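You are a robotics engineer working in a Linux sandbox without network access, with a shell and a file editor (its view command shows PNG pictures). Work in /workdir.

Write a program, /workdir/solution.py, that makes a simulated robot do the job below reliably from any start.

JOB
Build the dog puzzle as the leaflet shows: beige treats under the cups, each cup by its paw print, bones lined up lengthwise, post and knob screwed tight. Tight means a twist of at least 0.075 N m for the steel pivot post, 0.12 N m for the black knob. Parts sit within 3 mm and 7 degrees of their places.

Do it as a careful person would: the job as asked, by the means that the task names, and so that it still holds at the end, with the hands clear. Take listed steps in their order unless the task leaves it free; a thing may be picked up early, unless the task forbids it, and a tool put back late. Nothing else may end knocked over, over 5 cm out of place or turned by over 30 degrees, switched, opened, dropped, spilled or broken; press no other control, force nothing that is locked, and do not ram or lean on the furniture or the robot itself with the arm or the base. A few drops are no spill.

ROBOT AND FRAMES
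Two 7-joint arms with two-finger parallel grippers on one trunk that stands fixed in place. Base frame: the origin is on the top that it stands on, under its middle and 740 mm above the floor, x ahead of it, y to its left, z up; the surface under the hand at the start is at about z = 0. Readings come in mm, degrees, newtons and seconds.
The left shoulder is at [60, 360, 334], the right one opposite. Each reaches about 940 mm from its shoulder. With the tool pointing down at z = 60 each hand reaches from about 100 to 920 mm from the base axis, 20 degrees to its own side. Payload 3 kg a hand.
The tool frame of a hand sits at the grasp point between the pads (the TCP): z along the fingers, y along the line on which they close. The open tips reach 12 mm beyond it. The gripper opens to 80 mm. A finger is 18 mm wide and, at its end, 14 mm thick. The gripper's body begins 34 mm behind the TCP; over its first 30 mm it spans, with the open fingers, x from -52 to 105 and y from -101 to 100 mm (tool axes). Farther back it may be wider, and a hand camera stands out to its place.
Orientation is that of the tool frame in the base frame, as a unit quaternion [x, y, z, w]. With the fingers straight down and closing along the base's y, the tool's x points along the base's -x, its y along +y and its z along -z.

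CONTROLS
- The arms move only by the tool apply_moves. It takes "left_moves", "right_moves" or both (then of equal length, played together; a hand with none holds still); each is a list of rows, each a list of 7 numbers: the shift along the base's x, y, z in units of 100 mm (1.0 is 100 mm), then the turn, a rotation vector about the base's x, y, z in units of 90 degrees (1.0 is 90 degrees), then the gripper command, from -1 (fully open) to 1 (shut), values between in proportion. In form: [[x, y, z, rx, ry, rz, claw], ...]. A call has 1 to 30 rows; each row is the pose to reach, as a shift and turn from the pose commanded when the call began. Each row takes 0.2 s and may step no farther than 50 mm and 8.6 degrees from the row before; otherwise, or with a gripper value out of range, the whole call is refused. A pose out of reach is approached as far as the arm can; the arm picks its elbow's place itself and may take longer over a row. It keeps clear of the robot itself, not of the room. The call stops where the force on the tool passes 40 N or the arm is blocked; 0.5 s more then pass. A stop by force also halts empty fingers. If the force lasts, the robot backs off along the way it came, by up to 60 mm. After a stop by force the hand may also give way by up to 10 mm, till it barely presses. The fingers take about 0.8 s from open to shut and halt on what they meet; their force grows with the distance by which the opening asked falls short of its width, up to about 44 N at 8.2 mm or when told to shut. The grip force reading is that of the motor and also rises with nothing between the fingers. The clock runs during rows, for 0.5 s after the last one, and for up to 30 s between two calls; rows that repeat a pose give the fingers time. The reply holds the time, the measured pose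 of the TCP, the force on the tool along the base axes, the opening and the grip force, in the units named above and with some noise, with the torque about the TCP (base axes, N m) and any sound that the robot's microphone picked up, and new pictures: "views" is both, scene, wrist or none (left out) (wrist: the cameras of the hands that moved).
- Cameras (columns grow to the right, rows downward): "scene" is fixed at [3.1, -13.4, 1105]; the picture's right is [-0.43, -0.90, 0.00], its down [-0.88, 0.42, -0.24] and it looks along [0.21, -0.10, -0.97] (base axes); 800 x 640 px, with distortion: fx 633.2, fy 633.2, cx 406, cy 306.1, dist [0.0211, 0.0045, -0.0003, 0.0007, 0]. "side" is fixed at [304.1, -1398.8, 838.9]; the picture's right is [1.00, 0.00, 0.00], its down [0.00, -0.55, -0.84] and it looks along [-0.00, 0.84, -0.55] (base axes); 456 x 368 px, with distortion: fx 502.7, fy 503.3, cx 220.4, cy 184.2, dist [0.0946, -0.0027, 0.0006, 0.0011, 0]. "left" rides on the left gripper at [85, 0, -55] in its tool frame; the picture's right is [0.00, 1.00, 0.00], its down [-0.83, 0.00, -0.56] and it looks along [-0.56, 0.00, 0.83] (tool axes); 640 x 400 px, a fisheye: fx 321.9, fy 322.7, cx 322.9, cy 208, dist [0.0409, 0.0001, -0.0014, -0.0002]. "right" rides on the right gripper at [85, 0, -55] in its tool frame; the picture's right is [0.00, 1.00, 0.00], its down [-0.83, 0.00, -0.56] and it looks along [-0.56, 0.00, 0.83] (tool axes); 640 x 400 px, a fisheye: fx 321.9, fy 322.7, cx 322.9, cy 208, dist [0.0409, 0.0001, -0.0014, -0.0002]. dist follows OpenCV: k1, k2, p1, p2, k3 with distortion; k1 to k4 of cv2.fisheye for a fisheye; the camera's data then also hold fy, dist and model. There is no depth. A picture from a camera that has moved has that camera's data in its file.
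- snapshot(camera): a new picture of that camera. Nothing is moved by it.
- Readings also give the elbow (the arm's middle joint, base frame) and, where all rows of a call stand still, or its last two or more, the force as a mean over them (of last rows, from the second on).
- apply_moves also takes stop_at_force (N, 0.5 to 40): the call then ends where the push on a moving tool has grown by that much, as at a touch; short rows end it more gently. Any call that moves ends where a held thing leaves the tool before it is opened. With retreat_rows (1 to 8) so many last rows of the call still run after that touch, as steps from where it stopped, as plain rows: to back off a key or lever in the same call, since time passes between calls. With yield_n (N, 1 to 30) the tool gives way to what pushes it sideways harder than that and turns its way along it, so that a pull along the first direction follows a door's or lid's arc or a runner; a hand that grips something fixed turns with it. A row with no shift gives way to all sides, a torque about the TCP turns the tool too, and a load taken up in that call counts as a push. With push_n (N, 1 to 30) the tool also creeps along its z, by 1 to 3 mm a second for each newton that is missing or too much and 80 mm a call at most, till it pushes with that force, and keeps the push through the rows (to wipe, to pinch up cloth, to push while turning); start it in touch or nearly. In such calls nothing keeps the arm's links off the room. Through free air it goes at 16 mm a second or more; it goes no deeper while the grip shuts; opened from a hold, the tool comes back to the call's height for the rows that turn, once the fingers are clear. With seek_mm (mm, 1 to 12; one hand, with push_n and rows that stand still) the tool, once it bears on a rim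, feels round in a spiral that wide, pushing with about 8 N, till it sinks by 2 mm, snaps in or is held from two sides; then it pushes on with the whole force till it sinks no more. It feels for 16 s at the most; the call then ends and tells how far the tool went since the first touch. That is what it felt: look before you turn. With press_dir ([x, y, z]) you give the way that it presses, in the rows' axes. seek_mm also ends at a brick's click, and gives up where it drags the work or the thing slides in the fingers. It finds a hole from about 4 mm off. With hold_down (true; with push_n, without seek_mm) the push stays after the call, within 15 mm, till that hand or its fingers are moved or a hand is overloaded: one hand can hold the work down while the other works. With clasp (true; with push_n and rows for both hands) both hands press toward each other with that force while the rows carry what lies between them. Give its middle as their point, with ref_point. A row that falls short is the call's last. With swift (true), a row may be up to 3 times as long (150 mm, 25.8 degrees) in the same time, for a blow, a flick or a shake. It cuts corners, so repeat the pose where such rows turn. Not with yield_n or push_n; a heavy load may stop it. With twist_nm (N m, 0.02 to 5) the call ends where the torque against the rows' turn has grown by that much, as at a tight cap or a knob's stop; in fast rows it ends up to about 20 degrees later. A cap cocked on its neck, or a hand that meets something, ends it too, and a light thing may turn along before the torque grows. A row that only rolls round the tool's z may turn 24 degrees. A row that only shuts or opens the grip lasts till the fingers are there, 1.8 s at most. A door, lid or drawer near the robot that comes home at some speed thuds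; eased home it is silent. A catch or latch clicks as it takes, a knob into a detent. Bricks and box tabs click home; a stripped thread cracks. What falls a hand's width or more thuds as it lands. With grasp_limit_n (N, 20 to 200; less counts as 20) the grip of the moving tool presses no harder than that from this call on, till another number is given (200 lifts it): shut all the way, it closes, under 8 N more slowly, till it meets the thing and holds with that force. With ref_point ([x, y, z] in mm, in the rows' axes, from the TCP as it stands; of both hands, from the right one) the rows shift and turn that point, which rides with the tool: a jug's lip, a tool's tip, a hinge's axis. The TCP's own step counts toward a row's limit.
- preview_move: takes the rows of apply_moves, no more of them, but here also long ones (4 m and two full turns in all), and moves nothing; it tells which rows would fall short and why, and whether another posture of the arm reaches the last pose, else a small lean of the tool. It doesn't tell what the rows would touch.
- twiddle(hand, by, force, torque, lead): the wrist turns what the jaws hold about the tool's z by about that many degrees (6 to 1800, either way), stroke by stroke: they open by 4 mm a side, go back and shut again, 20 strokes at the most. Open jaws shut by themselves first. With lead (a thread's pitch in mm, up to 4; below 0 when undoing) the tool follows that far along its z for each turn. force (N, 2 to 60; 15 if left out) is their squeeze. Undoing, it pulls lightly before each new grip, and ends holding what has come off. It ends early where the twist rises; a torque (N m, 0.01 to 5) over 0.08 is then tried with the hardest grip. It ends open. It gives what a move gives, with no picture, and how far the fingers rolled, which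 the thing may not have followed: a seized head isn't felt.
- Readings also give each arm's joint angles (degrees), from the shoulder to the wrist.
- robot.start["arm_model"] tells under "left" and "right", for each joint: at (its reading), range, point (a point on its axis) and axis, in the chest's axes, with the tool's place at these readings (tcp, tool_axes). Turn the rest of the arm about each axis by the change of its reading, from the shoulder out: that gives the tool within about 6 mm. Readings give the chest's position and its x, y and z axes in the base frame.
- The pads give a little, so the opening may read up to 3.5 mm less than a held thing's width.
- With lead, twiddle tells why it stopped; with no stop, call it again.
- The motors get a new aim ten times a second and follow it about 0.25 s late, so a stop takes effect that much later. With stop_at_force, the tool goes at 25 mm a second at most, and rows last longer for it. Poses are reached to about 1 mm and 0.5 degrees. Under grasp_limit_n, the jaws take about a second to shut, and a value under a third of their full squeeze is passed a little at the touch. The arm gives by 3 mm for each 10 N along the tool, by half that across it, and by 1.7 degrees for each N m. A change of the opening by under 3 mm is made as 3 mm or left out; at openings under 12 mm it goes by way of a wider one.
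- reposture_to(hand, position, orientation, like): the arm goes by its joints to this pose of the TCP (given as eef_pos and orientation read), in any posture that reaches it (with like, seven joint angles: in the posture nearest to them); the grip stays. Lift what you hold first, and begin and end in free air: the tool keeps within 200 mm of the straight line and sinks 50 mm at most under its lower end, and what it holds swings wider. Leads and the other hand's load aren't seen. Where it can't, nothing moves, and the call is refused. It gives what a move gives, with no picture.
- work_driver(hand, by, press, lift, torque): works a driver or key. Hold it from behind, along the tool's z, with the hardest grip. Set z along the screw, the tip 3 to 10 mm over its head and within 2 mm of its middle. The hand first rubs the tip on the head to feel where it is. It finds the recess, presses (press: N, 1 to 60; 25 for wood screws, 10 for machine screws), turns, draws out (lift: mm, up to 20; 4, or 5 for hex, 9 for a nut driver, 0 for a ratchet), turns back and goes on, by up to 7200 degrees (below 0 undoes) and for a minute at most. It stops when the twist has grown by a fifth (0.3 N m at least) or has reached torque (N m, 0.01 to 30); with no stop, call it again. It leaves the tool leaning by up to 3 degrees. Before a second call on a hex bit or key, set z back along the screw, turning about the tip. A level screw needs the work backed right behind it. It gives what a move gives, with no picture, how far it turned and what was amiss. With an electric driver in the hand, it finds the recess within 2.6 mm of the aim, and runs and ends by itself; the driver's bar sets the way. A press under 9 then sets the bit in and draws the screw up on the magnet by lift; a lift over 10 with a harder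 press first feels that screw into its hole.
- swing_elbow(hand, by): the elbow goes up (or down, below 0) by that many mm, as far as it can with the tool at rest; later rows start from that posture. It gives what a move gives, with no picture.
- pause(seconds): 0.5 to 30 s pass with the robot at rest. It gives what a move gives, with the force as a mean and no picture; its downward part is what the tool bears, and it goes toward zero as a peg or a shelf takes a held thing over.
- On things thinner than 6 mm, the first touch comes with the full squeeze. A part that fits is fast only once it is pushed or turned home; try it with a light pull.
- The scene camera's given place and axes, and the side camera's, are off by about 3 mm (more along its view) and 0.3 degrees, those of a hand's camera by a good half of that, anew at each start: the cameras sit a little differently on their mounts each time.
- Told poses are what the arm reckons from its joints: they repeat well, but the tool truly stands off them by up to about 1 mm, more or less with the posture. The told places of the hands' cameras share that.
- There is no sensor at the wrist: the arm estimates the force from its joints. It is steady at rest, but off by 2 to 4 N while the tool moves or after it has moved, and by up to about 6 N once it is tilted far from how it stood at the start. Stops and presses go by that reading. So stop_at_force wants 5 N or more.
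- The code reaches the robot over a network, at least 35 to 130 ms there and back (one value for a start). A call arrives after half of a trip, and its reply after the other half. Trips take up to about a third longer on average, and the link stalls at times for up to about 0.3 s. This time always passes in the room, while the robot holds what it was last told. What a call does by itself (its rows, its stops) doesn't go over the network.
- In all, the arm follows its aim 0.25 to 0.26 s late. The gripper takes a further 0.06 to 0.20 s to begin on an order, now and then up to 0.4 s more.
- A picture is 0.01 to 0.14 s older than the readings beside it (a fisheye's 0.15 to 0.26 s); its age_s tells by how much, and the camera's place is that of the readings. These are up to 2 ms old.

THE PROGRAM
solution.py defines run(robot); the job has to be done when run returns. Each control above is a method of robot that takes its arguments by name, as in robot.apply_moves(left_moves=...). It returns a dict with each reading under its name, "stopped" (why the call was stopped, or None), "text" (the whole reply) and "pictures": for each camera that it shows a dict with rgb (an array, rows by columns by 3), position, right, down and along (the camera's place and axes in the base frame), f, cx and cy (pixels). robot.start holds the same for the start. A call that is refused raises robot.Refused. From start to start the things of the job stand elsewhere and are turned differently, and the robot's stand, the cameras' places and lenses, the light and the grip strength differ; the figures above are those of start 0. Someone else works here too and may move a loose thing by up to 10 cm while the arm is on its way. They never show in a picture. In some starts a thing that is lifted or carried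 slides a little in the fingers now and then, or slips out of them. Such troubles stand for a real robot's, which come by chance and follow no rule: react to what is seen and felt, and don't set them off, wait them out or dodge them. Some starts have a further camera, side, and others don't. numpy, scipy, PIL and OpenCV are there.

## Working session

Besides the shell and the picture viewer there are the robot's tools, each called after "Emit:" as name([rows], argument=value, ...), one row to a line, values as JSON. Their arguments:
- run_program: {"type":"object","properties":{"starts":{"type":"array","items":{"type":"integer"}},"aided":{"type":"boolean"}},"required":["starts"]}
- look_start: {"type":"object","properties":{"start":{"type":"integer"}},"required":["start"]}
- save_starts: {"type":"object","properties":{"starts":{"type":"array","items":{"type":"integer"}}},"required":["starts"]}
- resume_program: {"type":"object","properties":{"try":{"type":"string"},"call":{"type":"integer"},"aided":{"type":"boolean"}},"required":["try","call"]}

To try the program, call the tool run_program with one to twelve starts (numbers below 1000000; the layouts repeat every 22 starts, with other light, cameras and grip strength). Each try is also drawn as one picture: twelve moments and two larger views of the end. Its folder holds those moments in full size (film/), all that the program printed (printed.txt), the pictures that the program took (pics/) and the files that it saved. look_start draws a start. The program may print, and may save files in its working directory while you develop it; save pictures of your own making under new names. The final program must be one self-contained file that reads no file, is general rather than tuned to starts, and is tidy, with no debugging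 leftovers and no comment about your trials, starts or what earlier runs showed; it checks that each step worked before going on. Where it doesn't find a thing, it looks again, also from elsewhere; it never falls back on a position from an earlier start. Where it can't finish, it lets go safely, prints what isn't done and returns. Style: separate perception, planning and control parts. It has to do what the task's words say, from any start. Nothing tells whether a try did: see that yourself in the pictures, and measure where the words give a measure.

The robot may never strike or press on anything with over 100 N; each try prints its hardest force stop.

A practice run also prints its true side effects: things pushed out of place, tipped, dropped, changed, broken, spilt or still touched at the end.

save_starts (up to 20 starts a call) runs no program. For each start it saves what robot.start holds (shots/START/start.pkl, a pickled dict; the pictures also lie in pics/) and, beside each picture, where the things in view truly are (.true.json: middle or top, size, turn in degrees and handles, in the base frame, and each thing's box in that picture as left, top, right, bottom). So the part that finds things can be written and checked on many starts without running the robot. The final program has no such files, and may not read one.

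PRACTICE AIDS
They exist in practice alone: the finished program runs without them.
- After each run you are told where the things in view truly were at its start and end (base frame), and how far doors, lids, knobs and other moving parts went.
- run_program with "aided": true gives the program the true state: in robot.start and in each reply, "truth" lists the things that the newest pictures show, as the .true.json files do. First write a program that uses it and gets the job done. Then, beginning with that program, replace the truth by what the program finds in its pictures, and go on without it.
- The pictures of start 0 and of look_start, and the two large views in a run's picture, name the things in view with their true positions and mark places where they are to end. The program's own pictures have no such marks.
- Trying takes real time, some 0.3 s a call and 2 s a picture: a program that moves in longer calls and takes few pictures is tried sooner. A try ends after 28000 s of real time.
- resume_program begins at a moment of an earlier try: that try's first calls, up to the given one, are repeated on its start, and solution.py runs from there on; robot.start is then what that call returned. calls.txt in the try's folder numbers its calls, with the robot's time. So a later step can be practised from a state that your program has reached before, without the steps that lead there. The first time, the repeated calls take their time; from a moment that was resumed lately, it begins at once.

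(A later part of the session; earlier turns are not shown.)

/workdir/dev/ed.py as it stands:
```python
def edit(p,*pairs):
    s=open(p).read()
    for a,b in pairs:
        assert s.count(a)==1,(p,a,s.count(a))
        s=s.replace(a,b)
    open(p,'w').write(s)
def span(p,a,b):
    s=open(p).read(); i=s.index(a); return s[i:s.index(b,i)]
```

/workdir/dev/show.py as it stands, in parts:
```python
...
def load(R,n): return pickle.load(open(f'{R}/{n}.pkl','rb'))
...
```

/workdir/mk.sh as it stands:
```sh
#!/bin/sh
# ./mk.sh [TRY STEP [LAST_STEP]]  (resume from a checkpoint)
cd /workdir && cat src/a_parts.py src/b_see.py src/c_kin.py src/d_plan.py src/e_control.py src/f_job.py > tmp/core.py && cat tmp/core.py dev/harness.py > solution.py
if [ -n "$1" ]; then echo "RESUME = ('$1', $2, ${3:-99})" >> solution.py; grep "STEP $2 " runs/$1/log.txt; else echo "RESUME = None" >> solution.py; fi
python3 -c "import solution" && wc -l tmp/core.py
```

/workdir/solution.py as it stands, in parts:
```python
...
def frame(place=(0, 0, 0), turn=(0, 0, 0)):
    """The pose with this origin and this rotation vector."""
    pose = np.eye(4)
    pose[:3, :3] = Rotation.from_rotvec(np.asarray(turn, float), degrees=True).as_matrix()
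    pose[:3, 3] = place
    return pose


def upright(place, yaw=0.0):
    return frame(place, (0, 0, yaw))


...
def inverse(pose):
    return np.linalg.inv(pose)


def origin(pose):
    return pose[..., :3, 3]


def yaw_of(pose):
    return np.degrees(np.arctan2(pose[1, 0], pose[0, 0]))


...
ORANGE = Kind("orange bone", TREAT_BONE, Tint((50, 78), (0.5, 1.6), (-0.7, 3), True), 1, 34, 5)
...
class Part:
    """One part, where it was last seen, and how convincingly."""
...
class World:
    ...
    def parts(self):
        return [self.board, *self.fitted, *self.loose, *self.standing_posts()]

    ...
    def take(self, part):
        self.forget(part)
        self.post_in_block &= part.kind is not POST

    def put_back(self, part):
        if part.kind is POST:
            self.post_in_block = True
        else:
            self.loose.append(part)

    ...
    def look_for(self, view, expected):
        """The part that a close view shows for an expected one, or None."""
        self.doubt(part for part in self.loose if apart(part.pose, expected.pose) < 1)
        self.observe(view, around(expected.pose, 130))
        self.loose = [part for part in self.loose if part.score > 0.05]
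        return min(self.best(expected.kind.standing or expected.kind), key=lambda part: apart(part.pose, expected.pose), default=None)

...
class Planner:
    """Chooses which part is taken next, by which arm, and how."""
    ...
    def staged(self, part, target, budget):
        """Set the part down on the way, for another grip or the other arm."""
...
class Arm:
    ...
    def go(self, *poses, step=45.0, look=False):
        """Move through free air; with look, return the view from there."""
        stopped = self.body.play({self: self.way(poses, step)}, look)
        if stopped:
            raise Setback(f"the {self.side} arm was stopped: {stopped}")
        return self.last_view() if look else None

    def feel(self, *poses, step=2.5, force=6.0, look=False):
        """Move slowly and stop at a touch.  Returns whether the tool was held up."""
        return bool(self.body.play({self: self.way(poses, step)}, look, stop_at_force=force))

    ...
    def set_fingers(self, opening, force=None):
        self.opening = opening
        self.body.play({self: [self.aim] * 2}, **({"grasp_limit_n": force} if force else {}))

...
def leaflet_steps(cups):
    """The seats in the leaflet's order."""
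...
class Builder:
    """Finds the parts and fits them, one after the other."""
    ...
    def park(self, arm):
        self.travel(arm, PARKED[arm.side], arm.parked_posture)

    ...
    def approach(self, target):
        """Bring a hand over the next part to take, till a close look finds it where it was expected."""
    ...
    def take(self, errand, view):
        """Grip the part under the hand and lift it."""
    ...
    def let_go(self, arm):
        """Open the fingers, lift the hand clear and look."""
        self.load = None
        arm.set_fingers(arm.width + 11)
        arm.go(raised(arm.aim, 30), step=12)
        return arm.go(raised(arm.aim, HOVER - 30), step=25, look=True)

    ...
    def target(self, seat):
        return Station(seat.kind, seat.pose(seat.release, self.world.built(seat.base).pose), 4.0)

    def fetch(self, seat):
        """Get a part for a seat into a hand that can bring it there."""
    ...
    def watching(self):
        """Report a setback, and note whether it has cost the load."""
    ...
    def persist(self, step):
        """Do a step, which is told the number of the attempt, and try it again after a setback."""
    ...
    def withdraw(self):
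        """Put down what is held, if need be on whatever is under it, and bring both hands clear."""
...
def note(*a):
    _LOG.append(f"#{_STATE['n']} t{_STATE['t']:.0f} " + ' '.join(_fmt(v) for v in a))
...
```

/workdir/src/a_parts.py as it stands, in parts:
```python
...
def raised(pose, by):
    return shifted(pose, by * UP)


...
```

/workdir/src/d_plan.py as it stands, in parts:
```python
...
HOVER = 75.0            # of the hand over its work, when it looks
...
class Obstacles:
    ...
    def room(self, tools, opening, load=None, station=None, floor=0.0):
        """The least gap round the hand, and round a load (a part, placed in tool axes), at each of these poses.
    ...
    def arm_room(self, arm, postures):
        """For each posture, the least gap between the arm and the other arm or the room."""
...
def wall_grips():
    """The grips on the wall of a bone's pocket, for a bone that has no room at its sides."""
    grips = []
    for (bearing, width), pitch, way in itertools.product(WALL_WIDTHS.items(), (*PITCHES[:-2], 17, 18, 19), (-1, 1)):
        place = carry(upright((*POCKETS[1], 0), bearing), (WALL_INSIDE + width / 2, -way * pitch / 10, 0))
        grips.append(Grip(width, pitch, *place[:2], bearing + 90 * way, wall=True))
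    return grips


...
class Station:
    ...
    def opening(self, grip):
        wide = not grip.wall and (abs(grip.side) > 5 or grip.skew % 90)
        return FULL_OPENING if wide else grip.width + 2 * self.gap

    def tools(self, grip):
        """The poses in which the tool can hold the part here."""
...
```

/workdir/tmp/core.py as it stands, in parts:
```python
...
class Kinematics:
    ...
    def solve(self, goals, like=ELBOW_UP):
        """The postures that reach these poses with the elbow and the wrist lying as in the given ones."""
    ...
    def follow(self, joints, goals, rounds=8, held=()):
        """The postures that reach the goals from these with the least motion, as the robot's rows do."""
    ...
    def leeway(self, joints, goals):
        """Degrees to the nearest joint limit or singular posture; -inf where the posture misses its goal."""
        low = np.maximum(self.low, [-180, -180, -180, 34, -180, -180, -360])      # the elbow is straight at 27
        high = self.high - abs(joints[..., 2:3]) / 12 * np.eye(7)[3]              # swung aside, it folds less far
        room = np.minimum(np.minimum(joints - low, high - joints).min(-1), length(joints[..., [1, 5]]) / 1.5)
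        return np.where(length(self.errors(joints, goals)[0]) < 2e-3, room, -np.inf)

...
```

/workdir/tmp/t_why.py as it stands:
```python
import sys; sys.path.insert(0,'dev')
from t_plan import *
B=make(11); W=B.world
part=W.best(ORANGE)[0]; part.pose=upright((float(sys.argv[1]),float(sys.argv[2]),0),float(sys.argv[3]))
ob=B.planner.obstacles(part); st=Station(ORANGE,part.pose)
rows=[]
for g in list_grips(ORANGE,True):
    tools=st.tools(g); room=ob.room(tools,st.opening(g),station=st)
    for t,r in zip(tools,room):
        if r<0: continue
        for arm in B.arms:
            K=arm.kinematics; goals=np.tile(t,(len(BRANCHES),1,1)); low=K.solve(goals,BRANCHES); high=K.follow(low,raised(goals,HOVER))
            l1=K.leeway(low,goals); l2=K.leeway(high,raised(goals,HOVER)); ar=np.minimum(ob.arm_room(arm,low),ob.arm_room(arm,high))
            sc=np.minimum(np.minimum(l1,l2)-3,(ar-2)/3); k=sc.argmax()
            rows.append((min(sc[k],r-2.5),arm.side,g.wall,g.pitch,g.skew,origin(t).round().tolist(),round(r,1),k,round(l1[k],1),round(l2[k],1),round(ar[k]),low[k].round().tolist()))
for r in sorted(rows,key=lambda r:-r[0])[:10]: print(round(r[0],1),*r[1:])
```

```bash
cd /workdir && cat >> tmp/t_why.py <<'EOF'
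print('--- other elbows')
for p in (20,24,29):
  g=[g for g in wall_grips() if g.pitch==24 and g.skew==90 and g.width==11][0]; g=replace(g,pitch=p); t=st.tools(g); print(p, ob.room(t,st.opening(g),station=st)); t=t[0]; arm=B.arms[1]; K=arm.kinematics
  for j3 in (-100,-80,-60,-40,-20,20,40,60,80,100):
    for like in ((0,25,j3,158,140,-10,0),(0,25,j3,158,-140,-10,0),(0,60,j3,160,-90*np.sign(j3),100,0)):
        goals=t[None]; low=K.solve(goals,like); high=K.follow(low,raised(goals,HOVER)); a,b=K.leeway(low,goals)[0],K.leeway(high,raised(goals,HOVER))[0]
        if min(a,b)>0: print(' ',j3,like[4],round(a,1),round(b,1),round(min(ob.arm_room(arm,low)[0],ob.arm_room(arm,high)[0])),low[0].round())
EOF
python3 tmp/t_why.py 128 -457 35 | sed -n '/other/,$p'
```

```text
--- other elbows
20 [  1.35 -41.11]
  -20 -140 13.6 2.2 79 [ -27.   28.  -20.  159. -140.  -19.  -32.]
  40 140 12.5 2.7 79 [-67.  32.  40. 158. 143. -19.  63.]
24 [  4.97 -43.98]
29 [  8.94 -40.78]
```

```bash
cd /workdir && sed -i 's/(\*PITCHES\[:-2\], 17, 18, 19)/(*PITCHES[:-2], 18)/' src/d_plan.py && ./mk.sh && cat dev/scen_wall.py >> solution.py && echo "PLAN = [(10, (16,18), (133,-456,33))]" >> solution.py && python3 -c "import solution"
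```

```text
2183 tmp/core.py
```

Emit:
run_program(starts=[1023], aided=true)

```text
start 1023: the program ran to its end; ended at 62 s after 22 calls; force stops 0; side effects: none; picture: runs/063_start1023/film.png
truly, at the start (base frame, mm): puzzle board middle [298.0, -208.0, 15.0], turned -91.0 degrees; beige dog treat middle [131.0, -45.0, 8.0], turned 70.0 degrees; red hiding cup middle [331.0, 187.0, 26.0], turned 28.0 degrees; beige dog treat middle [43.0, 71.0, 8.0], turned 13.0 degrees; blue hiding cup middle [222.0, 123.0, 26.0], turned 39.0 degrees; beige dog treat middle [169.0, 9.0, 8.0], turned -104.0 degrees; yellow hiding cup middle [438.0, -132.0, 26.0], turned -46.0 degrees; beige dog treat middle [222.0, 7.0, 8.0], turned -148.0 degrees; green hiding cup middle [519.0, 124.0, 26.0], turned -27.0 degrees; orange treat bone middle [189.0, -471.0, 11.0], turned 33.0 degrees; brown dog treat middle [432.0, -61.0, 8.0], turned -31.0 degrees; brown dog treat middle [475.0, 38.0, 8.0], turned 127.0 degrees; teal treat bone middle [314.0, -533.0, 11.0], turned -95.0 degrees; brown dog treat middle [327.0, 52.0, 8.0], turned -77.0 degrees; brown dog treat middle [366.0, 108.0, 8.0], turned -92.0 degrees; white cover bone middle [441.0, -531.0, 8.0], turned -77.0 degrees
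truly, at the end (base frame, mm): puzzle board middle [298.0, -208.0, 15.0], turned -91.0 degrees; beige dog treat middle [131.0, -45.0, 8.0], turned 70.0 degrees; red hiding cup middle [331.0, 187.0, 26.0], turned 28.0 degrees; beige dog treat middle [43.0, 71.0, 8.0], turned 13.0 degrees; blue hiding cup middle [222.0, 123.0, 26.0], turned 39.0 degrees; beige dog treat middle [169.0, 9.0, 8.0], turned -104.0 degrees; yellow hiding cup middle [438.0, -132.0, 26.0], turned -46.0 degrees; beige dog treat middle [222.0, 7.0, 8.0], turned -148.0 degrees; green hiding cup middle [519.0, 124.0, 26.0], turned -27.0 degrees; orange treat bone middle [189.0, -471.0, 11.0], turned 33.0 degrees; brown dog treat middle [432.0, -61.0, 8.0], turned -31.0 degrees; brown dog treat middle [475.0, 38.0, 8.0], turned 127.0 degrees; teal treat bone middle [314.0, -533.0, 11.0], turned -95.0 degrees; brown dog treat middle [327.0, 52.0, 8.0], turned -77.0 degrees; brown dog treat middle [366.0, 108.0, 8.0], turned -92.0 degrees; white cover bone middle [441.0, -531.0, 8.0], turned -77.0 degrees
cannot stage
```

```bash
cd /workdir && cut -c1-250 runs/063_start1023/log.txt | tail -n +3
```

```text
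#20 t44 SCEN orange bone [16.0 18.0] [133.0 -456.0 33.0]
#20 t44 PRINT cannot stage
#22 t62 END real 57.50 cpu 14.49
```

```bash
cd /workdir && cat > dev/scen_wall2.py <<'EOF'

# dev scenario: slide the orange bone to the right arm's base by its wall, then fetch it
def _build(self):
    self.persist(self.survey)
    seat = leaflet_steps(self.cups)[10]
    global list_grips
    _lg, _er = list_grips, Planner.errand
    list_grips = lambda kind, rough=False: [g for g in _lg(kind, True) if g.wall and g.skew == 90 and g.width == 11 and g.pitch in (8, 16)] if rough else _lg(kind)
    Planner.errand = lambda s, parts, target: s.staged(parts[0], target, np.inf)
    errand, view = self.approach(self.target(seat)); self.take(errand, view)
    list_grips, Planner.errand = _lg, _er
    arm = self.load.arm
    g = [g for g in wall_grips() if g.skew == 90 and g.width == 11 and g.pitch == errand.transfer.grip.pitch][0]
    arm.go(raised(arm.aim, -HOVER + 6), step=10)
    now = arm.pose @ self.load.hold
    goal = upright((*SPOT[:2], 6), SPOT[2] + 180 * np.round((yaw_of(now) - SPOT[2]) / 180)) @ inverse(self.load.hold)
    with self.watching():
        note('slide', arm.feel(goal, step=4, force=10), origin(arm.pose @ self.load.hold))
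    arm.feel(raised(arm.aim, -9))
    part = Part(ORANGE, upright(origin(arm.pose @ self.load.hold) * (1, 1, 0), SPOT[2])); self.world.put_back(part)
    self.world.look_for(self.let_go(arm), part)
    self.persist(lambda attempt: self.park(arm))
    note('SCEN fetch')
    with self.watching():
        self.persist(lambda attempt: self.fetch(seat))
    self.withdraw()
Builder.build = _build
EOF
./mk.sh && cat dev/scen_wall2.py >> solution.py && echo "SPOT=(133,-456,33)" >> solution.py && python3 -c "import solution"
```

```text
2183 tmp/core.py
```

Emit:
run_program(starts=[1023], aided=true)

```text
start 1023: the program ran to its end; ended at 83 s after 34 calls; force stops 0; side effects: none; picture: runs/064_start1023/film.png
truly, at the start (base frame, mm): puzzle board middle [298.0, -208.0, 15.0], turned -91.0 degrees; beige dog treat middle [131.0, -45.0, 8.0], turned 70.0 degrees; red hiding cup middle [331.0, 187.0, 26.0], turned 28.0 degrees; beige dog treat middle [43.0, 71.0, 8.0], turned 13.0 degrees; blue hiding cup middle [222.0, 123.0, 26.0], turned 39.0 degrees; beige dog treat middle [169.0, 9.0, 8.0], turned -104.0 degrees; yellow hiding cup middle [438.0, -132.0, 26.0], turned -46.0 degrees; beige dog treat middle [222.0, 7.0, 8.0], turned -148.0 degrees; green hiding cup middle [519.0, 124.0, 26.0], turned -27.0 degrees; orange treat bone middle [189.0, -471.0, 11.0], turned 33.0 degrees; brown dog treat middle [432.0, -61.0, 8.0], turned -31.0 degrees; brown dog treat middle [475.0, 38.0, 8.0], turned 127.0 degrees; teal treat bone middle [314.0, -533.0, 11.0], turned -95.0 degrees; brown dog treat middle [327.0, 52.0, 8.0], turned -77.0 degrees; brown dog treat middle [366.0, 108.0, 8.0], turned -92.0 degrees; white cover bone middle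 [441.0, -531.0, 8.0], turned -77.0 degrees
truly, at the end (base frame, mm): puzzle board middle [298.0, -208.0, 15.0], turned -91.0 degrees; beige dog treat middle [131.0, -45.0, 8.0], turned 70.0 degrees; red hiding cup middle [331.0, 187.0, 26.0], turned 28.0 degrees; beige dog treat middle [43.0, 71.0, 8.0], turned 13.0 degrees; blue hiding cup middle [222.0, 123.0, 26.0], turned 39.0 degrees; beige dog treat middle [169.0, 9.0, 8.0], turned -104.0 degrees; yellow hiding cup middle [438.0, -132.0, 26.0], turned -46.0 degrees; beige dog treat middle [222.0, 7.0, 8.0], turned -148.0 degrees; green hiding cup middle [519.0, 124.0, 26.0], turned -27.0 degrees; orange treat bone middle [136.0, -456.0, 11.0], turned 34.0 degrees; brown dog treat middle [432.0, -61.0, 8.0], turned -31.0 degrees; brown dog treat middle [475.0, 38.0, 8.0], turned 127.0 degrees; teal treat bone middle [314.0, -533.0, 11.0], turned -95.0 degrees; brown dog treat middle [327.0, 52.0, 8.0], turned -77.0 degrees; brown dog treat middle [366.0, 108.0, 8.0], turned -92.0 degrees; white cover bone middle [441.0, -531.0, 8.0], turned -77.0 degrees
CRASH 
  File "solution.py", line 1983, in let_go
    arm.go(raised(arm.aim, 30), step=12)
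    ~~~~~~^^^^^^^^^^^^^^^^^^^^^^^^^^^^^^
  File "solution.py", line 1598, in go
    raise Setback(f"the {self.side} arm was stopped: {stopped}")
<run_path>.Setback: the right arm was stopped: stopped in row 3 (right hand): the arm was blocked (arm near the robot's body); the commanded pose is now the measured one
```

```bash
cd /workdir && cut -c1-250 runs/064_start1023/log.txt | tail -n +3
```

```text
#20 t44 plan orange bone [187.7 -471.7 0.0] right 161.35 122.69 Grip(width=11.0, pitch=8, offset=np.float64(69.7), side=np.float64(-0.8), skew=90, tip=0.0, wall=True) [18.3 11.3 -53.6 158.0 -151.1 -25.6 -5.3] 135.00 [470.0 216.2 0.0]
#24 t65 seen [187.5 -471.6 0.0] 0.75 0.27 False
#26 t69 bottom [187.5 -471.7 0.2] 0.81 0.76 [1.9 69.4 22.3]
#27 t71 grip 9.10 33.70
#29 t73 held [-1.8 -0.6 0.2] [0.1 0.3 1.1] 0.81 0.69 8.90
#31 t79 slide False [133.3 -456.1 6.5]
#34 t83    stopped: stopped in row 3 (right hand): the arm was blocked (arm near the robot's body); the commanded pose is now the measured one
#34 t83 CRASH Traceback (most recent call last):
  File "solution.py", line 2269, in run
    try: _run(_Rec(robot))
         ~~~~^^^^^^^^^^^^^
  File "solution.py", line 2262, in _run
    _run0(robot)
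    ~~~~~^^^^^^^
  File "solution.py", line 2183, in run
    Builder(robot).build()
    ~~~~~~~~~~~~~~~~~~~~^^
  File "solution.py", line 2296, in _build
    self.world.look_for(self.let_go(arm), part)
                        ~~~~~~~~~~~^^^^^
  File "solution.py", line 1983, in let_go
    arm.go(raised(arm.aim, 30), step=12)
    ~~~~~~^^^^^^^^^^^^^^^^^^^^^^^^^^^^^^
  File "solution.py", line 1598, in go
    raise Setback(f"the {self.side} arm was stopped: {stopped}")
<run_path>.Setback: the right arm was stopped: stopped in row 3 (right hand): the arm was blocked (arm near the robot's body); the commanded pose is now the measured one

#34 t83 END real 80.03 cpu 15.07
```

```bash
cd /workdir && python3 - <<'EOF'
import sys; sys.path.insert(0,'dev')
from ed import edit
edit('dev/scen_wall2.py',("    self.world.look_for(self.let_go(arm), part)\n","    self.load = None; arm.set_fingers(22); arm.go(raised(arm.aim, 13) @ frame(turn=(0, -10, 0)), step=5)\n    self.world.look_for(arm.go(raised(arm.aim, 60), step=12, look=True), part)\n"))
EOF
./mk.sh && cat dev/scen_wall2.py >> solution.py && echo "SPOT=(130,-456,33)" >> solution.py && python3 -c "import solution"
```

```text
2183 tmp/core.py
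```

Emit:
run_program(starts=[1023], aided=true)

```text
start 1023: the program ran to its end; ended at 170 s after 79 calls; force stops 0; side effects: none; picture: runs/065_start1023/film.png
truly, at the start (base frame, mm): puzzle board middle [298.0, -208.0, 15.0], turned -91.0 degrees; beige dog treat middle [131.0, -45.0, 8.0], turned 70.0 degrees; red hiding cup middle [331.0, 187.0, 26.0], turned 28.0 degrees; beige dog treat middle [43.0, 71.0, 8.0], turned 13.0 degrees; blue hiding cup middle [222.0, 123.0, 26.0], turned 39.0 degrees; beige dog treat middle [169.0, 9.0, 8.0], turned -104.0 degrees; yellow hiding cup middle [438.0, -132.0, 26.0], turned -46.0 degrees; beige dog treat middle [222.0, 7.0, 8.0], turned -148.0 degrees; green hiding cup middle [519.0, 124.0, 26.0], turned -27.0 degrees; orange treat bone middle [189.0, -471.0, 11.0], turned 33.0 degrees; brown dog treat middle [432.0, -61.0, 8.0], turned -31.0 degrees; brown dog treat middle [475.0, 38.0, 8.0], turned 127.0 degrees; teal treat bone middle [314.0, -533.0, 11.0], turned -95.0 degrees; brown dog treat middle [327.0, 52.0, 8.0], turned -77.0 degrees; brown dog treat middle [366.0, 108.0, 8.0], turned -92.0 degrees; white cover bone middle [441.0, -531.0, 8.0], turned -77.0 degrees
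truly, at the end (base frame, mm): puzzle board middle [298.0, -208.0, 15.0], turned -91.0 degrees; beige dog treat middle [131.0, -45.0, 8.0], turned 70.0 degrees; red hiding cup middle [331.0, 187.0, 26.0], turned 28.0 degrees; beige dog treat middle [43.0, 71.0, 8.0], turned 13.0 degrees; blue hiding cup middle [222.0, 123.0, 26.0], turned 39.0 degrees; beige dog treat middle [169.0, 9.0, 8.0], turned -104.0 degrees; yellow hiding cup middle [438.0, -132.0, 26.0], turned -46.0 degrees; beige dog treat middle [222.0, 7.0, 8.0], turned -148.0 degrees; green hiding cup middle [519.0, 124.0, 26.0], turned -27.0 degrees; orange treat bone middle [422.0, 241.0, 11.0], turned -44.0 degrees; brown dog treat middle [432.0, -61.0, 8.0], turned -31.0 degrees; brown dog treat middle [475.0, 38.0, 8.0], turned 127.0 degrees; teal treat bone middle [314.0, -533.0, 11.0], turned -95.0 degrees; brown dog treat middle [327.0, 52.0, 8.0], turned -77.0 degrees; brown dog treat middle [366.0, 108.0, 8.0], turned -92.0 degrees; white cover bone middle [441.0, -531.0, 8.0], turned -77.0 degrees
```

```bash
cd /workdir && cut -c1-250 runs/065_start1023/log.txt | tail -n +3
```

```text
#20 t44 plan orange bone [188.0 -471.6 0.0] right 161.35 122.81 Grip(width=11.0, pitch=8, offset=np.float64(69.7), side=np.float64(-0.8), skew=90, tip=0.0, wall=True) [18.3 11.3 -53.5 158.0 -151.2 -25.6 -5.3] 135.00 [470.0 216.2 0.0]
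#24 t62 seen [187.5 -471.5 0.0] 0.73 0.51 False
#26 t67 bottom [187.7 -471.8 0.7] 0.77 0.75 [2.8 69.4 21.8]
#27 t68 grip 8.90 33.20
#29 t71 held [-1.6 -0.1 -0.2] [0.0 0.2 0.8] 0.85 0.69 8.90
#31 t77 slide False [132.5 -457.5 6.3]
#37 t88 SCEN fetch
#37 t88 plan orange bone [132.9 -457.8 0.0] right 201.92 123.13 Grip(width=11.0, pitch=18, offset=np.float64(69.7), side=np.float64(-1.8), skew=90, tip=0.0, wall=True) [-1.0 12.2 -42.1 161.4 -154.7 -29.7 -11.1] 45.00 [420.0 241.2 0.0]
#40 t102 seen [133.4 -457.8 0.0] 0.63 0.56 False
#42 t107 bottom [133.4 -457.9 0.1] 0.81 0.69 [5.3 69.7 22.3]
#43 t108 grip 9.70 33.30
#45 t111 held [-0.9 -0.3 -0.1] [0.2 0.1 0.6] 0.85 0.74 9.70
#47 t113 REFUSED reposture_to it found no way there; nothing moved
#47 t113 steer [27.0 18.3 22.4 -11.5 70.2 22.4 17.5] [20.9 1.0 -21.1 1.9 8.9 -2.2 -7.5]
#49 t115 REFUSED reposture_to it found no way there; nothing moved
#49 t115 steer [29.2 20.1 20.9 -5.6 68.3 22.8 19.1] [3.3 0.1 -3.3 0.1 0.4 -0.2 -0.2]
#51 t120 steered [-3.6 -0.1 3.8 -0.1 -0.5 0.4 0.2]
#52 t120 REFUSED reposture_to it found no way there; nothing moved
#52 t120 steer [30.6 20.7 18.7 -5.4 70.5 22.0 17.4] [-11.8 0.7 11.0 -0.8 -12.6 1.6 9.0]
#56 t126 held [0.7 -0.4 0.1] [0.1 0.3 0.2] 0.80 0.70 9.70
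#58 t131 lower False -0.93 [0.7 0.2 -0.9] [-0.1 -1.4 2.9]
#61 t135 plan orange bone [420.2 238.7 0.0] left 8.33 -44.46 Grip(width=34, pitch=-16, offset=0.0, side=0.0, skew=0.0, tip=0.0, wall=False) [17.6 7.2 2.5 149.6 -11.1 38.4 -14.7] -90.85 direct
#65 t145 seen [421.9 241.2 0.0] 0.83 3.00 False
#67 t150 bottom [422.3 241.2 -0.0] 0.94 0.65 [-6.0 0.1 18.5]
#68 t151 grip 33.80 32.50
#70 t154 held [-0.4 0.0 -0.0] [-0.0 0.1 0.1] 0.95 0.56 33.80
#72 t156 held [-0.0 -0.0 -0.0] [0.0 0.1 0.0] 0.94 0.56 33.80
#74 t161 lower True -0.47 [0.6 -0.8 -0.5] [0.1 2.2 4.5]
#79 t170 END real 191.14 cpu 25.72
```

```bash
cd /workdir && grep -A22 "STEP 18" runs/059_start1020/log.txt | cut -c1-200; for s in 1013 1017 1021 1015 1016; do echo "== $s"; grep -B3 -A9 "PRINT" runs/059_start$s/log.txt | grep -v "held\|base\|bottom\|grip " | cut -c1-150; done
```

```text
#331 t676 STEP 18 knob
#331 t676 PRINT no arm can take the knob where it lies
#336 t690 search [259.1 -221.8] False
#338 t693 search [145.0 -178.4] False
#340 t696 search [375.0 -178.4] False
#340 t696 search [145.0 -428.4] False
#344 t705 search [375.0 -428.4] False
#347 t711 search [145.0 71.6] False
#349 t714 search [375.0 71.6] False
#351 t718 search [575.0 -178.4] False
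#353 t724 search [575.0 -428.4] False
#356 t730 search [575.0 71.6] False
#360 t739 search [145.0 -678.4] False
#362 t744 search [375.0 -678.4] False
#364 t748 search [575.0 -678.4] False
#364 t748 search [145.0 321.6] False
#368 t757 search [375.0 321.6] False
#372 t767 search [575.0 321.6] False
#372 t767 plan knob [422.0 -223.1 0.0] left 0.99 -75.00 Grip(width=33, pitch=0, offset=0.0, side=0.0, skew=0.0, tip=0.0) [58.2 41.5 0.0 94.2 -0.1 44.3 -16.8] -71.69 direct
#374 t773 seen [422.2 -225.3 0.0] 0.45 2.22 False
#376 t778 bottom [422.2 -225.2 0.3] 0.91 1.00 [-0.2 0.4 16.0]
#377 t779 grip 33.80 29.00
#381 t784 held [0.5 -0.2 0.1] [-0.1 -0.3 -0.0] 0.92 0.77 33.80
== 1013
#199 t452 SLIP apply_moves right [102.4 -550.2 94.3] from [102.3 -550.2 50.1] w 14.80
#199 t452 PRINT the part slipped out of the fingers
#202 t456 plan orange bone [128.3 -539.6 0.0] right 30.86 16.14 Grip(width=55.0, pitch=-45, offset=57.0, side=0.0, skew=0.0, tip=0.0) [-35.5 -3.9 4.2 
#204 t463 seen [128.1 -538.7 0.0] 0.89 0.94 False
#215 t483 lower True -0.36 [0.8 0.2 -0.4] [-1.6 1.1 1.3]
#218 t487 plan orange bone [495.6 -117.6 0.0] left 3.79 0.59 Grip(width=34, pitch=0, offset=0.0, side=0.0, skew=0.0, tip=0.0) [47.7 35.5 0.0 105.0 -0.
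#222 t496 seen [495.4 -117.2 0.0] 0.86 0.43 False
== 1017
#195 t441 SLIP apply_moves right [209.0 -458.1 97.3] from [209.0 -457.2 52.3] w 9.80
#195 t441 PRINT the part slipped out of the fingers
#198 t445 plan orange bone [203.3 -464.4 0.0] right 19.38 -35.14 Grip(width=34, pitch=-38, offset=0.0, side=0.0, skew=0.0, tip=0.0) [-36.0 -6.3 0.2 16
#200 t449 seen [203.7 -464.7 0.0] 0.66 0.49 False
#211 t471 lower False -0.49 [-0.1 -0.4 -0.5] [-1.3 0.4 -0.7]
== 1021
#284 t630 SLIP apply_moves right [320.8 -113.9 95.0] from [321.1 -113.9 50.8] w 0.00
#284 t630 PRINT the part slipped out of the fingers
#287 t634 plan teal bone [318.5 -118.3 0.0] right 2.88 59.43 Grip(width=34, pitch=0, offset=0.0, side=0.0, skew=0.0, tip=0.0) [45.2 0.2 -2.1 164.2 0.2
#289 t638 seen [318.6 -118.2 0.0] 0.91 0.15 False
#300 t658 lower False 0.08 [0.7 -0.2 0.1] [0.2 -0.3 0.0]
== 1015
#307 t629 plan collar [346.1 81.2 0.0] left 4.00 -60.00 Grip(width=24, pitch=0, offset=0.0, side=0.0, skew=0.0, tip=0.0) [44.3 6.5 -0.0 156.0 0.0 17.5
#311 t637 seen [345.9 81.3 0.0] 0.59 0.21 False
#313 t642 PRINT the collar isn't between the fingers
#316 t646 plan collar [348.0 149.0 0.0] left 2.51 -60.00 Grip(width=24, pitch=0, offset=0.0, side=0.0, skew=0.0, tip=0.0) [36.3 1.7 -0.1 163.6 0.0 14.
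#318 t650 seen [348.2 149.5 0.0] 0.62 0.52 False
#328 t668 lower False -0.25 [0.3 0.2 -0.3] [-0.6 0.7 4.2]
#331 t672 rest collar [-1.3 -1.7 -3.3] 0.00 0.75 1.00
== 1016
#173 t373 plan yellow cup [424.9 358.3 0.0] right 5.61 75.00 Grip(width=22, pitch=8, offset=0.0, side=0.0, skew=0.0, tip=0.0) [62.8 59.0 -0.1 59.6 2.2
#178 t383 seen [424.9 358.2 0.0] 0.60 0.09 False
#180 t387 PRINT the yellow cup isn't between the fingers
#183 t392 plan yellow cup [482.4 404.3 0.0] right 9.88 60.00 Grip(width=22, pitch=29, offset=0.0, side=0.0, skew=0.0, tip=0.0) [61.1 66.5 0.1 53.9 -1.
#185 t397 seen [482.6 404.3 0.0] 0.70 0.19 False
#195 t414 lower True -0.09 [-0.7 0.7 -0.1] [-2.2 -1.7 3.5]
#198 t418 rest yellow cup [-1.0 -0.6 -0.1] 0.00 0.74 1.00
```

```bash
cd /workdir && sed -n '/^class World/,$p' src/b_see.py
```

```text
class World:
    """What is known of the table: the board, the loose parts, the fitted parts and the things round them."""

    def __init__(self, board, table, leaflet):
        self.board = Part(BOARD, board)
        self.table, self.leaflet = table, leaflet
        self.loose, self.fitted = [], []
        self.strays = set()     # the kinds that have been dropped or lost: they may lie toppled, or on the board
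        self.post_in_block = True

    def move(self, part, pose):
        """Note where a part of the puzzle is now.  The board takes the fitted parts along; the others can only turn."""
        if part is self.board:
            change = upright((*origin(pose)[:2], 0), yaw_of(pose)) @ inverse(part.pose)
            for other in (part, *self.fitted):
                other.pose = change @ other.pose
        else:
            part.pose = upright(origin(part.pose), yaw_of(pose))

    def standing_posts(self):
        return [Part(POST, raised(part.pose, POST_IN_BLOCK))
                for part in self.loose if part.kind is BLOCK and self.post_in_block]

    def parts(self):
        return [self.board, *self.fitted, *self.loose, *self.standing_posts()]

    def built(self, kind):
        return next(part for part in (self.board, *self.fitted) if part.kind is kind)

    def best(self, kind):
        """The most convincing loose parts of a kind, as many as there can be."""
        if kind is POST:
            return [Part(POST, raised(block.pose, POST_IN_BLOCK)) for block in self.best(BLOCK)]
        left = kind.count - sum(part.kind is kind for part in self.fitted)
        return sorted((part for part in self.loose if kind in (part.kind, part.kind.standing)), key=lambda part: -part.score)[:left]

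    def forget(self, part):
        self.loose = [other for other in self.loose if other is not part]

    def miss(self, kind):
        self.strays |= {kind} & set(LOOSE_KINDS)

    def take(self, part):
        self.forget(part)
        self.post_in_block &= part.kind is not POST

    def put_back(self, part):
        if part.kind is POST:
            self.post_in_block = True
        else:
            self.loose.append(part)

    @staticmethod
    def doubt(parts):
        """Let new sightings outweigh these."""
        for part in parts:
            part.score /= 2

    def look_for(self, view, expected):
        """The part that a close view shows for an expected one, or None."""
        self.doubt(part for part in self.loose if apart(part.pose, expected.pose) < 1)
        self.observe(view, around(expected.pose, 130))
        self.loose = [part for part in self.loose if part.score > 0.05]
        return min(self.best(expected.kind.standing or expected.kind), key=lambda part: apart(part.pose, expected.pose), default=None)

    def sightings(self, view, area):
        """All that looks like a loose part in an area, the most convincing first."""
        view = view.without([self.leaflet, *(part.skin for part in self.fitted)])
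        toppled = [lying for kind in self.strays for lying in TOPPLED.get(kind, [])]
        parts = [part for kind in (*self.strays, *toppled) if kind.tint not in (WOOD, BEIGE.tint)
                 for part in sight(view, kind, area, BOARD_TOP) if overlap(part, self.board)]
        view = view.without([self.board.skin])
        parts += [part for kind in (*LOOSE_KINDS, *toppled) for part in sight(view, kind, area)]
        return sorted(parts, key=lambda part: -part.score)

    def observe(self, view, area=TABLE_AREA):
        """Bring the loose parts in an area up to date with a view."""
        table, seen, past = view.colours.table, [], view
        for part in self.sightings(view, area):
            behind_leaflet = length(self.leaflet[:, :2] - origin(part.pose)[:2]).min(initial=FAR) < 12
            if past.shows(part.skin).mean() > 0.3 and not behind_leaflet and not any(overlap(part, other) for other in seen):
                seen.append(part)
                past = past.without([part.skin])
        view = view.without([self.leaflet, self.board.skin, *(part.skin for part in self.fitted)])
        for old in list(self.loose):
            if within(origin(old.pose)[:2], area, 1).all() and not any(overlap(old, new) for new in seen):
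                seen += recognise(view, old)
            face = carry(old.pose, lifted(old.kind.shape.face, old.kind.shape.level))
            rivals = [new for new in seen if overlap(old, new)]
            gone = view.shows(face).mean() > 0.7 and sample(table, view.project(face)).mean() > 0.6
            if gone or any(new.score > (0.6 if new.kind is old.kind else 0.9) * old.score for new in rivals):
                self.forget(old)
            else:
                seen = [new for new in seen if new not in rivals]
        self.loose += seen
```

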